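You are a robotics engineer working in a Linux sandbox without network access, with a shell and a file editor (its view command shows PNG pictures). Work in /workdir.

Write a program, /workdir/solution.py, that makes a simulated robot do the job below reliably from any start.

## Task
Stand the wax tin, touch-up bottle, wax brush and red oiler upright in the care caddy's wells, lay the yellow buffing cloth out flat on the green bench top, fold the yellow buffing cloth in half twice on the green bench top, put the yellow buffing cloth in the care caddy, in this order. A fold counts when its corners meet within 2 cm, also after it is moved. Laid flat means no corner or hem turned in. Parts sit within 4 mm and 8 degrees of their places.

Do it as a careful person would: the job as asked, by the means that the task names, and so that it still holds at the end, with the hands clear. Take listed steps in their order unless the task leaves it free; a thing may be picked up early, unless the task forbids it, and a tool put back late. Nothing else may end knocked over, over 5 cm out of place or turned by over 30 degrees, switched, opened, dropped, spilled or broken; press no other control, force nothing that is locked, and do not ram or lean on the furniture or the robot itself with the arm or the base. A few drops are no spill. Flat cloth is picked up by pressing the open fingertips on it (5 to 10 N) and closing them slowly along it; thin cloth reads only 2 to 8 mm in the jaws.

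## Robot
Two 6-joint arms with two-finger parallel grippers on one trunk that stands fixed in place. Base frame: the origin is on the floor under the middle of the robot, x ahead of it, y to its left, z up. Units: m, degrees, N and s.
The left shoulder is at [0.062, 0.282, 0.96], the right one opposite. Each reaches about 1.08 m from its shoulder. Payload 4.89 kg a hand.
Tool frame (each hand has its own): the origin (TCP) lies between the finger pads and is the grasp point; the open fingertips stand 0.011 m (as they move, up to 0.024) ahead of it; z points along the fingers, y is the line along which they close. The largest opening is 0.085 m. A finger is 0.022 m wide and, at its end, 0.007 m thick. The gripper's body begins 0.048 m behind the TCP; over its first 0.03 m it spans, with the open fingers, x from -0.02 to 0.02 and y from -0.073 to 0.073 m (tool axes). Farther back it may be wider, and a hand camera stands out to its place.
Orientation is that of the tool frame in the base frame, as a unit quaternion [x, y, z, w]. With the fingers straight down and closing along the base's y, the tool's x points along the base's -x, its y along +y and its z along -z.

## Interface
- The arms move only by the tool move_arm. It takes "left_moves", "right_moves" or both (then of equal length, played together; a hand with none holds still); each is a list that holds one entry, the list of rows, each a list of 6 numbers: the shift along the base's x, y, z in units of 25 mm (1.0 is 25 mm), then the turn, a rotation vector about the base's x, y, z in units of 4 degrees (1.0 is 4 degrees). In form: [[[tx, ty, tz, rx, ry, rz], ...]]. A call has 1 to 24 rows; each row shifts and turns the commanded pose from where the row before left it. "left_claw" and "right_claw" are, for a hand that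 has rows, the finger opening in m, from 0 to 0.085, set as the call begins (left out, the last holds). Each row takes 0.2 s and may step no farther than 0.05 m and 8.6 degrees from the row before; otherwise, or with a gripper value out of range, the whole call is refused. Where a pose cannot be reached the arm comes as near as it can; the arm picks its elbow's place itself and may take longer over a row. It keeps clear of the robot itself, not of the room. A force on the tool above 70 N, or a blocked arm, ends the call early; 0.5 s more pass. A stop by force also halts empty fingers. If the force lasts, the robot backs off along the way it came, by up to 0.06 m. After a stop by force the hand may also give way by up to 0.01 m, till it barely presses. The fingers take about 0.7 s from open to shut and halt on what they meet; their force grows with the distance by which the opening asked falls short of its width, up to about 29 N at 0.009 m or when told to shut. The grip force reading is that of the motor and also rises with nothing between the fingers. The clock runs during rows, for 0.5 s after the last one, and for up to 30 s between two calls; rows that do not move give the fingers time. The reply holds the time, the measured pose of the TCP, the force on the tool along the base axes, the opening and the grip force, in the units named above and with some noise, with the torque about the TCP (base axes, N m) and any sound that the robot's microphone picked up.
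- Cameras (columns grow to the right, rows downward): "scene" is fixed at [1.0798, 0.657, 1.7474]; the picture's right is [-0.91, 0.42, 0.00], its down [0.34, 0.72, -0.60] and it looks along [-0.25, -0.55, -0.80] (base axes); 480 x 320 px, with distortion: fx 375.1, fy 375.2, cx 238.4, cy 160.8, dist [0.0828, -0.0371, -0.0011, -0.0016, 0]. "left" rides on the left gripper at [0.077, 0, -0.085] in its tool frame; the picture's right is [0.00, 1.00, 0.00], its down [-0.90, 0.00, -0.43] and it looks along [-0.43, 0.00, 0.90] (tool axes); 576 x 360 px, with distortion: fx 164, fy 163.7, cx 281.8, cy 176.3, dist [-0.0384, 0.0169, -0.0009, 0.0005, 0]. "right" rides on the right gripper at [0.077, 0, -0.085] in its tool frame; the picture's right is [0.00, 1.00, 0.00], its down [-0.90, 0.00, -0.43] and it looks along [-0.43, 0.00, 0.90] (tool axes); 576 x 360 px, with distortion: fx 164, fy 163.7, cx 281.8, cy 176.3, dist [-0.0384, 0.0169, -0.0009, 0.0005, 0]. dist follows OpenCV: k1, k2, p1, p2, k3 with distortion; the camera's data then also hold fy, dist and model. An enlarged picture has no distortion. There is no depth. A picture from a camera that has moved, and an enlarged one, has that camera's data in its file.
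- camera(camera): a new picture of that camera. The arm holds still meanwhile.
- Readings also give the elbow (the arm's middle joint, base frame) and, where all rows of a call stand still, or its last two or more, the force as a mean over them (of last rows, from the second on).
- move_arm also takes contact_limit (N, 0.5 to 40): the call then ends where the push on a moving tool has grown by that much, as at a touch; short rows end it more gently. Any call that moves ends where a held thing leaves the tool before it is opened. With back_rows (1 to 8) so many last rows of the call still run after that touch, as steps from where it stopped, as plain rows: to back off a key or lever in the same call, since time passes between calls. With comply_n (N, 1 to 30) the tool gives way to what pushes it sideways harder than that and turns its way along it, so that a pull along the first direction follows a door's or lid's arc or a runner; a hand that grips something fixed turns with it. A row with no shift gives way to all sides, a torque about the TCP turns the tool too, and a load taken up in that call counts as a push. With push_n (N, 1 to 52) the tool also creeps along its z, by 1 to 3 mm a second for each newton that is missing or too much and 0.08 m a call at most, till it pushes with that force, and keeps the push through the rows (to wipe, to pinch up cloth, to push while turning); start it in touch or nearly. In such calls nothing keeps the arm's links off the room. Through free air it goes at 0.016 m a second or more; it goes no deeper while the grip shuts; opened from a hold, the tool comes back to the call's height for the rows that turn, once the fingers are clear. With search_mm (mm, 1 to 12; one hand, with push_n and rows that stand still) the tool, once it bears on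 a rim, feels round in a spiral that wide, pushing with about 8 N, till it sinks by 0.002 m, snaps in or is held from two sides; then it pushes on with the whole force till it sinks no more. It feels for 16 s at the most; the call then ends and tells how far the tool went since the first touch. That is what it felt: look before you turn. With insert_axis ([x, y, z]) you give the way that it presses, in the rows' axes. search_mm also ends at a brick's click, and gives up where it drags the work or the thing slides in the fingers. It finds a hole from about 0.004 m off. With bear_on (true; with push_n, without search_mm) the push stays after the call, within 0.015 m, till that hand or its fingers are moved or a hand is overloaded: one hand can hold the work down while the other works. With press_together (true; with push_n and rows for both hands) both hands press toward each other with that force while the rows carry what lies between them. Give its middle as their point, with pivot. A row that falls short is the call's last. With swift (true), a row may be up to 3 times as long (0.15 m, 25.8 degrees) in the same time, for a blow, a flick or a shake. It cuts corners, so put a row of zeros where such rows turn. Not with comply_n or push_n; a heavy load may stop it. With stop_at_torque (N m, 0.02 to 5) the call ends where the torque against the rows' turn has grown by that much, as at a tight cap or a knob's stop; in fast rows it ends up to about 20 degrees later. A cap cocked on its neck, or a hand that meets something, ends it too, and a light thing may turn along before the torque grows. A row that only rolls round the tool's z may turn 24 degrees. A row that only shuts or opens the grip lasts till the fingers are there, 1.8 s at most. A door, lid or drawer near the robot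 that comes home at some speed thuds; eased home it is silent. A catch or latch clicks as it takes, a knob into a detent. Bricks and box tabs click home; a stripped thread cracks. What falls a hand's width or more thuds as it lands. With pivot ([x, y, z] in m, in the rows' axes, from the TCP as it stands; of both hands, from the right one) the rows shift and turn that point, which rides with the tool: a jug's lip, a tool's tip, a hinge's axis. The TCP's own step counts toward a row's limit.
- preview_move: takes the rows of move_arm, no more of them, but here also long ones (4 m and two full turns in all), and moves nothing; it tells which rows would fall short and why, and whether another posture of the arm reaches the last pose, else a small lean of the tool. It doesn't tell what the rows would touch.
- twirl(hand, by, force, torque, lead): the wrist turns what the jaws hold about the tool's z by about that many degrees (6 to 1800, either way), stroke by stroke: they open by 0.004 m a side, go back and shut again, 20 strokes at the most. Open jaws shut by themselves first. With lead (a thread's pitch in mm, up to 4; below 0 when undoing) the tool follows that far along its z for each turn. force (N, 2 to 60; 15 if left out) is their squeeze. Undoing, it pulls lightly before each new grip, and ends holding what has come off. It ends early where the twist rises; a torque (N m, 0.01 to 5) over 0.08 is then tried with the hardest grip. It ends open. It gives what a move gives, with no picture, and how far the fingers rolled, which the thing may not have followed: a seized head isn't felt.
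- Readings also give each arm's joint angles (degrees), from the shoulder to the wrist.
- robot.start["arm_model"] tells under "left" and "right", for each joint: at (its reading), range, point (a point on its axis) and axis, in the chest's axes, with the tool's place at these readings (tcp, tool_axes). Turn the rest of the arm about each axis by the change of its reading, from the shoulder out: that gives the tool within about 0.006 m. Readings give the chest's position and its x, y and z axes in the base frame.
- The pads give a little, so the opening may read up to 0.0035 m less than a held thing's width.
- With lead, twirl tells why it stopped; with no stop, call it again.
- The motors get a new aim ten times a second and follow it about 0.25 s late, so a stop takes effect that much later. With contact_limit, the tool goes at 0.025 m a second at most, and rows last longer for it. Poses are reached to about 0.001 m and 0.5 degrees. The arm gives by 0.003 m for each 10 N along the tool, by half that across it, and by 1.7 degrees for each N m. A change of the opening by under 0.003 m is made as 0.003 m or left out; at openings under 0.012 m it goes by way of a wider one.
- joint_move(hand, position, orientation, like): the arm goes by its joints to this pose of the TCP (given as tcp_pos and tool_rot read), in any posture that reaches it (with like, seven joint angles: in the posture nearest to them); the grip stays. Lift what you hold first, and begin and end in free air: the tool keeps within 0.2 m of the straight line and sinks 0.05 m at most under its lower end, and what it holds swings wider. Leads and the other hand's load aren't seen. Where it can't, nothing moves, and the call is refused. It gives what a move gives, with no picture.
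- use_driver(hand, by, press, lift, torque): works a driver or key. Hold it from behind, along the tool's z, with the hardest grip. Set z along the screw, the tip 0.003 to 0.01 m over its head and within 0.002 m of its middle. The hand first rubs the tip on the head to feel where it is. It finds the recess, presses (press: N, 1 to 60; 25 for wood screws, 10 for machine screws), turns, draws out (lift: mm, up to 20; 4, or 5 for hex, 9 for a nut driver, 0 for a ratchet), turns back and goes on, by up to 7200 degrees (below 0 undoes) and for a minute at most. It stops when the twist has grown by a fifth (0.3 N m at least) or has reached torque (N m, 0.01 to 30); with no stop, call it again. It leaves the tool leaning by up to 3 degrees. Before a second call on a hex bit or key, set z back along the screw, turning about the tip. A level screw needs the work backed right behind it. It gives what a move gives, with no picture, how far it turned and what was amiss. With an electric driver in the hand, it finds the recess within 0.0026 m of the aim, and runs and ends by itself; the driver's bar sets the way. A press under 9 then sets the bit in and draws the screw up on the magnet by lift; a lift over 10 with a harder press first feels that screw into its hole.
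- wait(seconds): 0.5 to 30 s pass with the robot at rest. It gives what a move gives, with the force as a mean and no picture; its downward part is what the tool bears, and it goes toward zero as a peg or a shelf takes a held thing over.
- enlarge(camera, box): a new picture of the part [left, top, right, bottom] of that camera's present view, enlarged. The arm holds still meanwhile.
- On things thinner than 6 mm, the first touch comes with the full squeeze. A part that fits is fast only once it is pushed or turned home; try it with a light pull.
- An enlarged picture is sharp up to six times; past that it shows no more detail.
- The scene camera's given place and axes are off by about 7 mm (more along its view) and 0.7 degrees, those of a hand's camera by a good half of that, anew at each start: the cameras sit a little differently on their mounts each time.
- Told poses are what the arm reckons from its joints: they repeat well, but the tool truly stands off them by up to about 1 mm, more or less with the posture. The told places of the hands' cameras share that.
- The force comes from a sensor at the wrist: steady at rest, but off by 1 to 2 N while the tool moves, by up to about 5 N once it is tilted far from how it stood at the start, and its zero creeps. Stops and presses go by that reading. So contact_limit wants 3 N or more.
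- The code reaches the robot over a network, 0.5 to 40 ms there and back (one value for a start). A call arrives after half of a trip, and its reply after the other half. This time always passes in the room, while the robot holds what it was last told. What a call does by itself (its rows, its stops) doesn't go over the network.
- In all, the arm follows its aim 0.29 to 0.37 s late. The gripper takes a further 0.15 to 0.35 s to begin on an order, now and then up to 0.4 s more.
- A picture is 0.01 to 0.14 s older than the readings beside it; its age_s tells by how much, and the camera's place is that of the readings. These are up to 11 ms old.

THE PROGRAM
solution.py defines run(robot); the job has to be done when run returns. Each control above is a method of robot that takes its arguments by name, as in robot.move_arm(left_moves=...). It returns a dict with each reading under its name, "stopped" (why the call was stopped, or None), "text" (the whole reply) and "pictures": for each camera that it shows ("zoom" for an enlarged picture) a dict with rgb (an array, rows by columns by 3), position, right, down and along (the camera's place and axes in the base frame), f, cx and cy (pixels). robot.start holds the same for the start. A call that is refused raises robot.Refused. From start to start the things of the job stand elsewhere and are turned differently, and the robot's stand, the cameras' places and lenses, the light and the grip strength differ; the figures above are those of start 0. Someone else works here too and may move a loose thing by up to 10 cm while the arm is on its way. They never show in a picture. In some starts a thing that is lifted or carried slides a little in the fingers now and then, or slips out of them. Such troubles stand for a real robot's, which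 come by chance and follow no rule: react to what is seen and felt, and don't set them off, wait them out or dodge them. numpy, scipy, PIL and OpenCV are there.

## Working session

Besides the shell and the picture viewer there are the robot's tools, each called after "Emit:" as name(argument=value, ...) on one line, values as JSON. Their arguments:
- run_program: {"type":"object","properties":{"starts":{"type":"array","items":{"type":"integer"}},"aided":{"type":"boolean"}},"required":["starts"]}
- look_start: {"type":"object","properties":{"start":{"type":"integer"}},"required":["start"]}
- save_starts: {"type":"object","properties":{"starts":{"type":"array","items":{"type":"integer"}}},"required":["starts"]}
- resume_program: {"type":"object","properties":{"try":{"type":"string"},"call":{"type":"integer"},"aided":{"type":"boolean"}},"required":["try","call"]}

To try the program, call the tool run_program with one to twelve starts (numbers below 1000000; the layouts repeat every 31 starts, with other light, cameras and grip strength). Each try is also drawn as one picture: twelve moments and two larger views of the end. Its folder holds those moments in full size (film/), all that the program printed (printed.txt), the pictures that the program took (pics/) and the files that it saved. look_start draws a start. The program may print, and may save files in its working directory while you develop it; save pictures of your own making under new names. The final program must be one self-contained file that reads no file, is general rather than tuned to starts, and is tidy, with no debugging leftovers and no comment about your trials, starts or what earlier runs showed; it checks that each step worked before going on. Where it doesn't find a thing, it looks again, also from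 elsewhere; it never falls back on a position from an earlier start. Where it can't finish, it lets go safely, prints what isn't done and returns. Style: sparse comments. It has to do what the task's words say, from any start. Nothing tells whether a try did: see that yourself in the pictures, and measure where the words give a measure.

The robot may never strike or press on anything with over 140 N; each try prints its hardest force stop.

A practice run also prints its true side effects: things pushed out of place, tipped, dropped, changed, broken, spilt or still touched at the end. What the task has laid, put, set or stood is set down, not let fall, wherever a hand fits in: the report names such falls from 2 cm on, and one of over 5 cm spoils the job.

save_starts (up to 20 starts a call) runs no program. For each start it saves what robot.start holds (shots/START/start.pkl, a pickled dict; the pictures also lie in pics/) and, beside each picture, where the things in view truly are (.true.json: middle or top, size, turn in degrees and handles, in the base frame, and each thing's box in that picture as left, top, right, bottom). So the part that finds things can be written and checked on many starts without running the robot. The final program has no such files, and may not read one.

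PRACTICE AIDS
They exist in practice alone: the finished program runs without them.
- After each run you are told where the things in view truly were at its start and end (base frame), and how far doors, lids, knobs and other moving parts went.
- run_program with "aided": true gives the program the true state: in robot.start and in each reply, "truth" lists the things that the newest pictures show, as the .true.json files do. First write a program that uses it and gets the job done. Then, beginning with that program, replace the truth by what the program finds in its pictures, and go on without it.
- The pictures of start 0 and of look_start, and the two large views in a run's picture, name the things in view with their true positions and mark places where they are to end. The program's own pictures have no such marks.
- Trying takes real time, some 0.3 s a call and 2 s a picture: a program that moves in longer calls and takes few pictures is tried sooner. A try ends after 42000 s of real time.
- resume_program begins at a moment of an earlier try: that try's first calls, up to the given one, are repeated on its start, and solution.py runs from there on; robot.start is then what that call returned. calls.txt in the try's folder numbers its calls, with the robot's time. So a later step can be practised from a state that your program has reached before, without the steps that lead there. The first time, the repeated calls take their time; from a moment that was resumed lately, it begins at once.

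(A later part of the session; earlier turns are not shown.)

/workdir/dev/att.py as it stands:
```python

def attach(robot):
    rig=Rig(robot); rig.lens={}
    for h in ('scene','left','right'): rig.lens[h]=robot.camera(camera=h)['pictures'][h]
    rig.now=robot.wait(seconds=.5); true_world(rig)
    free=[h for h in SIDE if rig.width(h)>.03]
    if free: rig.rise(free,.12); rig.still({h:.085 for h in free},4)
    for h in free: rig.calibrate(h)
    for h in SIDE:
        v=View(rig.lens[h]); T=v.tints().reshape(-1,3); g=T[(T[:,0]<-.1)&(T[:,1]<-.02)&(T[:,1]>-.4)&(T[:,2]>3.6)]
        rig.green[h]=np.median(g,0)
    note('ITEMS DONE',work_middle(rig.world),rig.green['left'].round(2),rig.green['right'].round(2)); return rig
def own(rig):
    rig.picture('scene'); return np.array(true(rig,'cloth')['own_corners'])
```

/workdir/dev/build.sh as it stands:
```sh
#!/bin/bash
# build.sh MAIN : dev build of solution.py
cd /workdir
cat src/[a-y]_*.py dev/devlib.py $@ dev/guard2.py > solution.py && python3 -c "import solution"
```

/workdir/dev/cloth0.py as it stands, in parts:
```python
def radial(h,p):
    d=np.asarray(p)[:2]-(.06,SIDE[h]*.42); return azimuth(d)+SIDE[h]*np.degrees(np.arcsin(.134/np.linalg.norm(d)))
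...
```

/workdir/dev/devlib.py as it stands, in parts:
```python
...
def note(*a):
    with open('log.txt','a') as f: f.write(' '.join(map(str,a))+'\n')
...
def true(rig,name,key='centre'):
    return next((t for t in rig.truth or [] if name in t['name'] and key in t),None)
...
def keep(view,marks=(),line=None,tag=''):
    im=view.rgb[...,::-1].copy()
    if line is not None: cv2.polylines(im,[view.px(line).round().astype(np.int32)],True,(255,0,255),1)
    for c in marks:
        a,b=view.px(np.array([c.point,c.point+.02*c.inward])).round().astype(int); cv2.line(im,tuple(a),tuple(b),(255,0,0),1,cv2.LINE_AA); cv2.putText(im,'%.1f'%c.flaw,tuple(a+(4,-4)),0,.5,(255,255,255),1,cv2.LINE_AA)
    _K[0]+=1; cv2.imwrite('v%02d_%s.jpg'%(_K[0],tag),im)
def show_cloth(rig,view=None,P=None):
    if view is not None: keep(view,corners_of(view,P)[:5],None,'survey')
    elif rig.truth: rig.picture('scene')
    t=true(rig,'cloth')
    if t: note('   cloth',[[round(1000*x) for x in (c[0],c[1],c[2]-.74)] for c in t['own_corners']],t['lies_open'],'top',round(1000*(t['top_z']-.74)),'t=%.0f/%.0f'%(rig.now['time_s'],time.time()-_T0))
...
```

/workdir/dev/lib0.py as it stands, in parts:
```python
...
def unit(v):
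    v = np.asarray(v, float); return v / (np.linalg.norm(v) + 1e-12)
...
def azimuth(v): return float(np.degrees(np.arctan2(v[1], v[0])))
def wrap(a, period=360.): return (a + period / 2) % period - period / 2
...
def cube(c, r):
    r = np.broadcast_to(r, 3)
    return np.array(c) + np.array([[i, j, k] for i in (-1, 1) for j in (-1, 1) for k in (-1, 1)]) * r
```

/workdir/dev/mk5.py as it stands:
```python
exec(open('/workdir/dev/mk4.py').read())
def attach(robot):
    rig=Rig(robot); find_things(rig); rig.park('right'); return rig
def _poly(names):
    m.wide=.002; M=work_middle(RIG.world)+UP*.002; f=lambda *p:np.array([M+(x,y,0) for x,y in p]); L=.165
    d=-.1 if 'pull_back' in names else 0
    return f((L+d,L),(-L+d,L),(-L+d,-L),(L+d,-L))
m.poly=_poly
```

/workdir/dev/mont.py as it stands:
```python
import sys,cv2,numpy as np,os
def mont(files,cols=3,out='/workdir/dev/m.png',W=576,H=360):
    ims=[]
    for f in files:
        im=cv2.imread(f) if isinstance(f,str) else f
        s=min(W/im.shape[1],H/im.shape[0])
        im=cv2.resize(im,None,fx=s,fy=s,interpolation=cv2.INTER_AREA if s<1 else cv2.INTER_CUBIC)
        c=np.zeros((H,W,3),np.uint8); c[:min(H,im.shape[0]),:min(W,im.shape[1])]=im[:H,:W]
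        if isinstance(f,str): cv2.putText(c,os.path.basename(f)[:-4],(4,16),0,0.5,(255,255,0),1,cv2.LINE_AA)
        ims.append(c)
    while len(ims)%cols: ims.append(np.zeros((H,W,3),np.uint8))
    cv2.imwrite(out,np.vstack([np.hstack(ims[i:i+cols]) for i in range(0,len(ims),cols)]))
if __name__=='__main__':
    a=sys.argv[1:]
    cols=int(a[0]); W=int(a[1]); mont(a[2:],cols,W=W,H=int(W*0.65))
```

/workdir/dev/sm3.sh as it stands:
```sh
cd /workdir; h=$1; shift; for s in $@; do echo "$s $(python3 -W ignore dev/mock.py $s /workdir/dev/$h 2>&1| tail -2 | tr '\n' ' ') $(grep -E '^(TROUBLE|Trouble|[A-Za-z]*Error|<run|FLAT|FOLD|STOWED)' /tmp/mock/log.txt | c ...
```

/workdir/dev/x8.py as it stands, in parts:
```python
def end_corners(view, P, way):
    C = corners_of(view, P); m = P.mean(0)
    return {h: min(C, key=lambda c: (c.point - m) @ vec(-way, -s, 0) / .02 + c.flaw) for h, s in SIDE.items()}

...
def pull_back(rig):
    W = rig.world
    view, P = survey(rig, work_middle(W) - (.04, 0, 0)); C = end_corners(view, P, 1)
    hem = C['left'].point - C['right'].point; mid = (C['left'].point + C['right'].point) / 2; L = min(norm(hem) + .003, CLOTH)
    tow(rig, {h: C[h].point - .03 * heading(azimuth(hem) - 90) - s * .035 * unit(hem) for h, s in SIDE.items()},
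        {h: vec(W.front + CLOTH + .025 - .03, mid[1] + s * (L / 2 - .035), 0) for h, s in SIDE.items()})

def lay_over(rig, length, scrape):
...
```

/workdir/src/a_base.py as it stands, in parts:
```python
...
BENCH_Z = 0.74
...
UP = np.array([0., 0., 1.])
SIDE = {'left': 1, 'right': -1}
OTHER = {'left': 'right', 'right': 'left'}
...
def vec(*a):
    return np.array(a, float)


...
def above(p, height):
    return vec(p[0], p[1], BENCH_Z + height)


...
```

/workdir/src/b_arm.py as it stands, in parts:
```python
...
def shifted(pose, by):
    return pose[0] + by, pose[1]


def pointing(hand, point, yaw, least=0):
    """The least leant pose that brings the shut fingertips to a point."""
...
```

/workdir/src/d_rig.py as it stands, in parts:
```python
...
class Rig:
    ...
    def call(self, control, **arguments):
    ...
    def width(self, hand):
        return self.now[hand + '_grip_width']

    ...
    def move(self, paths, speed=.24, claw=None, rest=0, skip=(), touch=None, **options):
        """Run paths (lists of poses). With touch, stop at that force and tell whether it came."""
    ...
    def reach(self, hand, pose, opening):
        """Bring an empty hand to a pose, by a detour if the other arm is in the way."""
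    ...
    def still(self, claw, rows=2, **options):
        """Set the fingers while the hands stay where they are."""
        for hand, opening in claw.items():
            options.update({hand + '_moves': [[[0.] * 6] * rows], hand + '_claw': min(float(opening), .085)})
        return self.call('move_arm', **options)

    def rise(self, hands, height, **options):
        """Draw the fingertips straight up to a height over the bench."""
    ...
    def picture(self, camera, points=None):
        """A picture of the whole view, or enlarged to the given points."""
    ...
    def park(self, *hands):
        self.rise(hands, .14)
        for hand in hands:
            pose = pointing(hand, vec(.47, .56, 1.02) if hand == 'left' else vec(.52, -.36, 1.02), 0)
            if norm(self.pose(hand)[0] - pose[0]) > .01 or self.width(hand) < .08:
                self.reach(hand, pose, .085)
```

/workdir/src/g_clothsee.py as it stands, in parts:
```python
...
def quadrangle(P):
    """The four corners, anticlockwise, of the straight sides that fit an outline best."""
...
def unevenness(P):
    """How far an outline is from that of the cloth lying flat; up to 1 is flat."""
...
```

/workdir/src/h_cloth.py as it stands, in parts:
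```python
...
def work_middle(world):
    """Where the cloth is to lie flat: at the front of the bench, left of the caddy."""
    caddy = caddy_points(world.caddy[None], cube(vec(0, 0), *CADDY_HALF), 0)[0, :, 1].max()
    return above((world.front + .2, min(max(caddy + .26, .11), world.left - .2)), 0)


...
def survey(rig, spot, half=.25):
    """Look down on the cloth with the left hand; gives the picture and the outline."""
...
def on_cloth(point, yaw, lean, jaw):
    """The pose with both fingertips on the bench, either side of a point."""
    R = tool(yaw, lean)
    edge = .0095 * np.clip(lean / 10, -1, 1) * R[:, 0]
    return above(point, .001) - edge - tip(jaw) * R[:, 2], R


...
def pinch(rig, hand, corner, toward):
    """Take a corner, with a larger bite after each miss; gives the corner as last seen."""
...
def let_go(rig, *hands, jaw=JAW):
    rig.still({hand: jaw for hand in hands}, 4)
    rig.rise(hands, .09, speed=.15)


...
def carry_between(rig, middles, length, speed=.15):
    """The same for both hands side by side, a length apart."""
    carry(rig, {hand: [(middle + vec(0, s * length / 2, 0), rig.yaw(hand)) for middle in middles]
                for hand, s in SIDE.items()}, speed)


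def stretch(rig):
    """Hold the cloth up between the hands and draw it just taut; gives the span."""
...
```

Emit:
resume_program(try="016_start83", call=153, aided=true)

```text
start 83: the program ran to its end; ended at 376 s after 87 calls; force stops 0; side effects: none; picture: runs/021_start83/film.png
truly, at the start (base frame, m): care caddy middle [0.866, -0.306, 0.753], turned 89.0 degrees; small wax tin middle [0.613, 0.134, 0.76], turned 114.0 degrees; touch-up bottle middle [0.707, -0.128, 0.783], turned 67.0 degrees; wax brush middle [0.638, 0.309, 0.782], turned -77.0 degrees; red oiler middle [0.739, 0.296, 0.782], turned -102.0 degrees; yellow buffing cloth middle [0.89, 0.15, 0.763], its own corners [[0.846, 0.152, 0.741], [0.903, 0.053, 0.743], [0.853, 0.161, 0.768], [0.926, 0.287, 0.741]], 18% lying open; green bench top top [0.92, -0.125, 0.74], turned -90.0 degrees; care caddy top [0.904, -0.306, 0.746], turned 89.0 degrees
truly, at the end (base frame, m): care caddy middle [0.865, -0.305, 0.753], turned 90.0 degrees; small wax tin middle [0.754, -0.379, 0.766], turned 103.0 degrees; touch-up bottle middle [0.754, -0.313, 0.789], turned 122.0 degrees; wax brush middle [0.755, -0.26, 0.788], turned -37.0 degrees; red oiler middle [0.756, -0.213, 0.788], turned 146.0 degrees; yellow buffing cloth middle [0.79, 0.106, 0.741], its own corners [[0.955, 0.277, 0.741], [0.944, -0.037, 0.741], [0.628, -0.068, 0.741], [0.618, 0.269, 0.741]], 100% lying open; green bench top top [0.92, -0.125, 0.74], turned -90.0 degrees; care caddy top [0.903, -0.306, 0.746], turned 90.0 degrees
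```

```bash
cd /workdir; cut -c1-220 runs/021_start83/log.txt | grep -v '^mount' | grep -v '^  File\|^    \|corner'; python3 dev/mont.py 3 600 runs/021_start83/v*survey.jpg
```

```text
ITEMS DONE [0.795 0.11  0.74 ] [-0.2  -0.18  4.4 ] [-0.26 -0.14  4.53]
   cloth [[940, 260, 6], [956, -10, 1], [650, -28, 1], [669, 307, 1]] 0.92 top 26 t=251/5
ROUND 0 6
   shape [324. 342. 301. 316.] blunt 21 skew 26 area 0.938
   pinch left 0.0027 lean 0
   pinch right 0.0024 lean 0
   taut 0.307 0.0024 0.0024 yaws 69 -87 F -1.7 1.9
   cloth [[760, 270, 53], [749, -37, 62], [765, -57, 350], [770, 277, 350]] 0.07 top 367 t=275/97
   cloth [[949, 268, 52], [946, -37, 61], [966, -55, 342], [969, 274, 347]] 0.1 top 362 t=278/112
   cloth [[845, 279, 1], [829, -34, 1], [545, -54, 5], [550, 274, 5]] 0.94 top 22 t=282/129
   cloth [[845, 279, 1], [828, -34, 1], [596, -53, -83], [598, 279, -82]] 0.77 top 7 t=293/146
   cloth [[965, 270, 1], [947, -38, 1], [641, -75, 1], [627, 259, 1]] 1.0 top 13 t=310/173
ROUND 1 44
   shape [336. 335. 334. 335.] blunt 18 skew 2 area 1.028
   pinch left 0.0024 lean 0
   pinch right 0.0024 lean 0
   taut 0.313 0.0024 0.0024 yaws 93 -88 F -1.3 2.0
   cloth [[754, 274, 50], [755, -37, 60], [765, -59, 349], [764, 280, 350]] 0.06 top 365 t=336/250
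   cloth [[940, 273, 47], [947, -42, 57], [967, -56, 341], [964, 277, 344]] 0.1 top 358 t=343/288
   cloth [[850, 278, 1], [830, -39, 1], [544, -56, 5], [544, 277, 5]] 0.94 top 21 t=347/306
   cloth [[848, 278, 1], [828, -39, 1], [602, -55, -82], [600, 278, -82]] 0.79 top 8 t=359/325
   cloth [[955, 277, 1], [944, -37, 1], [628, -68, 1], [618, 269, 1]] 1.0 top 8 t=376/356
ROUND None 83
   shape [338. 334. 335. 337.] blunt 16 skew 1 area 1.035
real 356
```

View /workdir/dev/m.png

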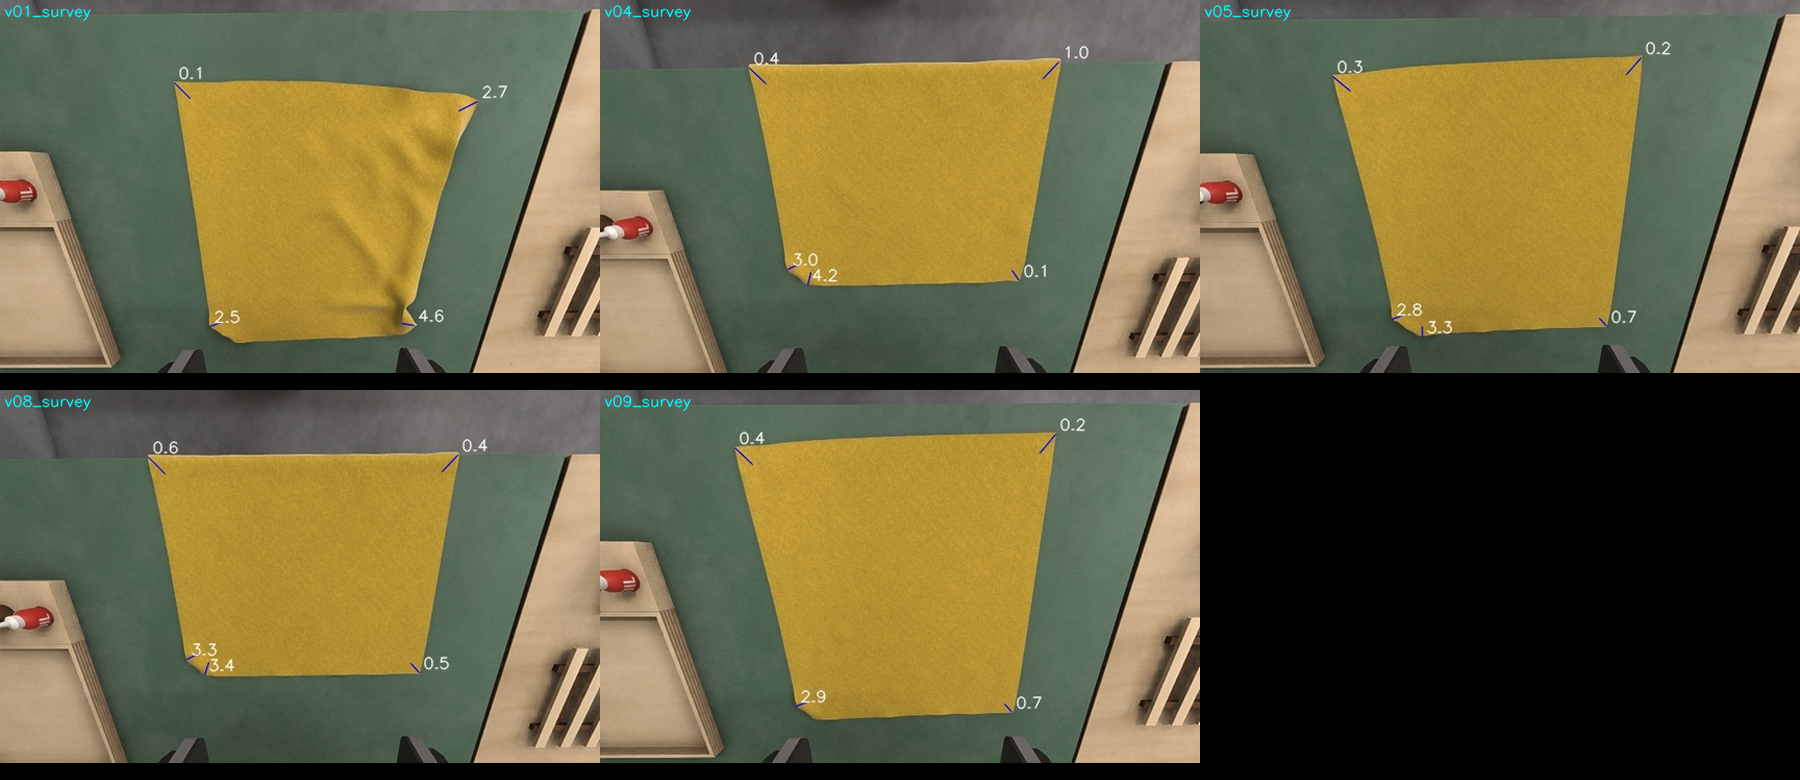

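```bash
cd /workdir
sed '/^def run/,$d' dev/x8.py > dev/x8lib.py
cat > dev/x9.py <<'E'

def shake(rig, rows):
    r = [[x / .025, 0, z / .025, 0, 0, 0] for x, z in rows] + [[0] * 6] * 6
    note('shake', rows, rig.call('move_arm', left_moves=[r], right_moves=[r], swift=True)['stopped'], rig.width('left'), rig.width('right')); show_cloth(rig)

def zoom(rig, k):
    c = vec(*true(rig, 'cloth')['own_corners'][k]); keep(rig.picture('scene', cube(c, .04, .04, .04)), tag='zoom')

def run(robot):
    rig = attach(robot); W = rig.world; M = work_middle(W); f = W.front
    view, P = survey(rig, M); C = end_corners(view, P, -1)
    for h in SIDE: pinch(rig, h, C[h], vec(1, 0, 0))
    L = stretch(rig) - .004
    go = lambda stops, speed=.18: carry_between(rig, [vec(x, M[1], BENCH_Z + z) for x, z in stops], L, speed)
    go([(f + .13, .37)]); show_cloth(rig); zoom(rig, 1)
    shake(rig, [(.04, 0), (-.08, 0), (.08, 0), (-.08, 0), (.04, 0)])
    shake(rig, [(0, .1), (0, -.1), (0, .1), (0, -.1)])
    shake(rig, [(.07, 0), (-.14, 0), (.14, 0), (-.14, 0), (.07, 0)]); zoom(rig, 1)
    go([(f - .04, .35), (f - .04, .26), (f + .31, .006)]); let_go(rig, *SIDE)
    view, P = survey(rig, M); note('ROUND flipped', rig.n); unevenness(P); Q = quadrangle(P)
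    c = min(Q, key=lambda q: q[0] + q[1]); d = unit(Q.mean(0) - c)
    for k in range(2):
        pose = on_cloth(c + .036 * d, azimuth(d) - 90, 0, .025)
        rig.park('left'); rig.reach('right', shifted(pose, .08 * UP), .025); keep(rig.picture('right', cube(c + .02 * d, .04, .04, 0)), tag='ear')
        rig.move({'right': [shifted(pose, .012 * UP)]}); rig.move({'right': [shifted(pose, -.006 * UP)]}, touch=4)
        rig.still({'right': .025}, 2, push_n=4); rig.still({'right': .06}, 5, push_n=4); rig.rise(['right'], .08)
        keep(rig.picture('right', cube(c + .02 * d, .04, .04, 0)), tag='ear'); show_cloth(rig)
        break
E
bash dev/build.sh dev/att.py dev/x8lib.py dev/x9.py;  bash dev/sm3.sh mk5.py 21
```

```text
21 MOCK out of reach left [0.795 0.251 1.234] [ 0.  0. -1.] None t 31.9 sim 56.300000000000196  
```

Emit:
resume_program(try="016_start83", call=153, aided=true)

```text
start 83: the program ran to its end; ended at 310 s after 54 calls; force stops 0; side effects: none; picture: runs/022_start83/film.png
truly, at the start (base frame, m): care caddy middle [0.866, -0.306, 0.753], turned 89.0 degrees; small wax tin middle [0.613, 0.134, 0.76], turned 114.0 degrees; touch-up bottle middle [0.707, -0.128, 0.783], turned 67.0 degrees; wax brush middle [0.638, 0.309, 0.782], turned -77.0 degrees; red oiler middle [0.739, 0.296, 0.782], turned -102.0 degrees; yellow buffing cloth middle [0.89, 0.15, 0.763], its own corners [[0.846, 0.152, 0.741], [0.903, 0.053, 0.743], [0.853, 0.161, 0.768], [0.926, 0.287, 0.741]], 18% lying open; green bench top top [0.92, -0.125, 0.74], turned -90.0 degrees; care caddy top [0.904, -0.306, 0.746], turned 89.0 degrees
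truly, at the end (base frame, m): care caddy middle [0.865, -0.305, 0.753], turned 90.0 degrees; small wax tin middle [0.754, -0.379, 0.766], turned 103.0 degrees; touch-up bottle middle [0.754, -0.313, 0.789], turned 122.0 degrees; wax brush middle [0.755, -0.26, 0.788], turned -37.0 degrees; red oiler middle [0.756, -0.213, 0.788], turned 146.0 degrees; yellow buffing cloth middle [0.77, 0.12, 0.741], its own corners [[0.61, 0.29, 0.744], [0.628, -0.022, 0.758], [0.904, -0.052, 0.743], [0.895, 0.272, 0.743]], 91% lying open; green bench top top [0.92, -0.125, 0.74], turned -90.0 degrees; care caddy top [0.903, -0.306, 0.746], turned 90.0 degrees; model drawer middle [0.704, 0.545, 0.765], turned -93.0 degrees; model drawer middle [0.704, 0.675, 0.765], turned -88.0 degrees
```

```bash
cd /workdir; cut -c1-220 runs/022_start83/log.txt | grep -v '^mount' | grep -v '^  File\|^    \|corner'; python3 dev/mont.py 3 500 $(ls runs/022_start83/v*.jpg | tail -5)
```

```text
ITEMS DONE [0.795 0.11  0.74 ] [-0.2  -0.18  4.4 ] [-0.26 -0.14  4.53]
   cloth [[940, 260, 6], [956, -10, 1], [650, -28, 1], [669, 307, 1]] 0.92 top 26 t=251/6
   pinch left 0.0027 lean 0
   ! 18 move_arm stopped in row 1 (right hand): the held thing left the tool; the commanded pose is now the measured one
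   pinch right 0.0024 lean 0
   taut 0.304 0.0024 0.0024 yaws 69 -87 F -2.3 2.6
   cloth [[750, 263, 62], [750, -26, 63], [765, -55, 349], [767, 268, 350]] 0.09 top 367 t=274/93
   cloth [[685, 268, 83], [688, -27, 85], [725, -51, 369], [726, 264, 369]] 0.14 top 385 t=275/99
shake [(0.04, 0), (-0.08, 0), (0.08, 0), (-0.08, 0), (0.04, 0)] None 0.0024 0.0024
   cloth [[701, 265, 81], [702, -26, 83], [726, -52, 369], [726, 264, 369]] 0.12 top 385 t=278/115
   ! 28 move_arm right hand out of reach, approached as far as the arm can: row 1 (row 1: joint 3 at its end (1 is at the shoulder); short by 0.023 m and 0.0 degrees)
shake [(0, 0.1), (0, -0.1), (0, 0.1), (0, -0.1)] None 0.0024 0.0024
   cloth [[703, 283, 179], [714, -11, 159], [724, -52, 446], [726, 264, 469]] 0.11 top 485 t=280/121
   ! 30 move_arm left hand out of reach, approached as far as the arm can: row 1 (row 1: joint 3 at its end (1 is at the shoulder); short by 0.004 m and 0.0 degrees) | right hand out of reach, approached as far as the ar
shake [(0.07, 0), (-0.14, 0), (0.14, 0), (-0.14, 0), (0.07, 0)] None 0.0024 0.0024
   cloth [[814, 277, 178], [731, -4, 160], [727, -52, 445], [793, 263, 468]] 0.14 top 485 t=281/128
   cloth [[610, 290, 4], [627, -24, 18], [904, -52, 3], [895, 272, 3]] 0.91 top 18 t=297/165
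ROUND flipped 40
   shape [333. 295. 338. 309.] blunt 19 skew 6 area 0.931
   cloth [[610, 290, 4], [628, -22, 18], [904, -52, 3], [895, 272, 3]] 0.91 top 18 t=310/186
real 186
```

View /workdir/dev/m.png

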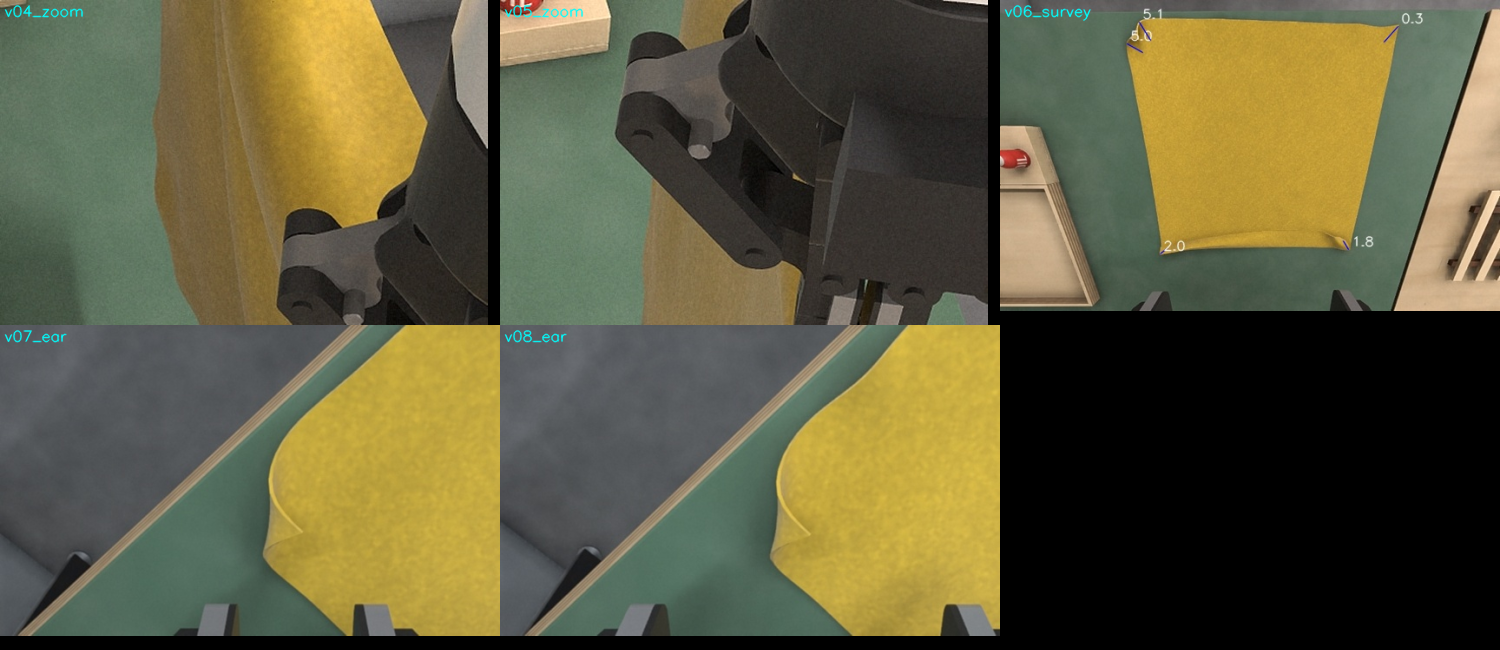

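```bash
cd /workdir
cat > dev/x9.py <<'E'

def brush(rig, hand, c, d):
    yaw = wrap(azimuth(d) + 90 - radial(hand, c), 180) + radial(hand, c)
    a, b = [pointing(hand, above(c + k * d, .001), yaw) for k in (.065, -.012)]
    rig.park(OTHER[hand]); rig.reach(hand, shifted(a, .08 * UP), 0.)
    rig.move({hand: [shifted(a, .012 * UP)]}); rig.move({hand: [shifted(a, -.006 * UP)]}, touch=4)
    up = ((rig.pose(hand)[0] - a[0])[2] + .003) * UP; note('   brush', up[2])
    rig.move({hand: [shifted(a, up), shifted(b, up)]}, .05); rig.rise([hand], .09)

def run(robot):
    global INSET
    rig = attach(robot); W = rig.world; M = work_middle(W); f = W.front
    view, P = survey(rig, M); Q = quadrangle(P)
    c = min(Q, key=lambda q: q[0] + q[1]); brush(rig, 'right', c, unit(Q.mean(0) - c))
    INSET = .034
    for scrape in (0, None):
        view, P = survey(rig, M); note('ROUND', scrape, rig.n); unevenness(P)
        if scrape is None: break
        C = end_corners(view, P, -1)
        for h in SIDE: pinch(rig, h, C[h], vec(1, 0, 0))
        lay_over(rig, stretch(rig) - .002, scrape)
        pull_back(rig)
E
bash dev/build.sh dev/att.py dev/x8lib.py dev/x9.py;  bash dev/sm3.sh mk5.py 21
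```

```text
21 sim 73.60000000000034  
```

Emit:
resume_program(try="022_start83", call=193, aided=true)

```text
start 83: the program ran to its end; ended at 390 s after 60 calls; force stops 0; side effects: none; picture: runs/023_start83/film.png
truly, at the start (base frame, m): care caddy middle [0.866, -0.306, 0.753], turned 89.0 degrees; small wax tin middle [0.613, 0.134, 0.76], turned 114.0 degrees; touch-up bottle middle [0.707, -0.128, 0.783], turned 67.0 degrees; wax brush middle [0.638, 0.309, 0.782], turned -77.0 degrees; red oiler middle [0.739, 0.296, 0.782], turned -102.0 degrees; yellow buffing cloth middle [0.89, 0.15, 0.763], its own corners [[0.846, 0.152, 0.741], [0.903, 0.053, 0.743], [0.853, 0.161, 0.768], [0.926, 0.287, 0.741]], 18% lying open; green bench top top [0.92, -0.125, 0.74], turned -90.0 degrees; care caddy top [0.904, -0.306, 0.746], turned 89.0 degrees
truly, at the end (base frame, m): care caddy middle [0.865, -0.305, 0.753], turned 90.0 degrees; small wax tin middle [0.754, -0.379, 0.766], turned 103.0 degrees; touch-up bottle middle [0.754, -0.313, 0.789], turned 122.0 degrees; wax brush middle [0.755, -0.26, 0.788], turned -37.0 degrees; red oiler middle [0.756, -0.213, 0.788], turned 146.0 degrees; yellow buffing cloth middle [0.777, 0.113, 0.741], its own corners [[0.622, 0.291, 0.746], [0.6, -0.041, 0.748], [0.936, -0.067, 0.742], [0.951, 0.265, 0.75]], 100% lying open; green bench top top [0.92, -0.125, 0.74], turned -90.0 degrees; care caddy top [0.903, -0.306, 0.746], turned 90.0 degrees
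```

```bash
cd /workdir; cut -c1-220 runs/023_start83/log.txt | grep -v '^mount' | grep -v '^  File\|^    \|corner'; python3 dev/mont.py 4 490 runs/023_start83/v*survey.jpg; head -3 runs/022_start83/calls.txt;  tail -2 runs/022_start83/calls.txt
```

```text
ITEMS DONE [0.795 0.11  0.74 ] [-0.19 -0.19  4.32] [-0.27 -0.14  4.42]
   cloth [[610, 290, 4], [627, -24, 18], [904, -52, 3], [895, 272, 3]] 0.91 top 18 t=301/146
   brush 0.0035166691169264937
   cloth [[610, 290, 4], [610, -38, 19], [904, -52, 3], [895, 272, 3]] 0.91 top 19 t=319/169
ROUND 0 18
   shape [333. 295. 338. 308.] blunt 5 skew 7 area 0.933
   pinch left 0.0033 lean 0
   pinch right 0.0048 lean 0
   taut 0.268 0.0027 0.0024 yaws 94 -83 F -0.2 0.0
   cloth [[754, 271, 352], [753, -49, 352], [792, -60, 48], [780, 260, 52]] 0.08 top 365 t=355/303
   cloth [[954, 267, 341], [953, -43, 335], [990, -66, 45], [977, 256, 47]] 0.1 top 358 t=358/321
   cloth [[534, 267, 7], [532, -46, 8], [847, -67, 4], [841, 264, 13]] 0.94 top 21 t=362/339
   cloth [[581, 268, -81], [583, -56, -82], [847, -67, 4], [839, 264, 13]] 0.78 top 13 t=373/356
   cloth [[622, 291, 6], [600, -41, 8], [936, -67, 2], [951, 265, 10]] 1.0 top 10 t=390/383
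ROUND None 56
   shape [334. 337. 335. 337.] blunt 2 skew 2 area 1.037
real 383
1 0.0 s enlarge
2 0.2 s enlarge
3 2.0 s move_arm
206 309.6 s enlarge
207 309.6 s camera
```

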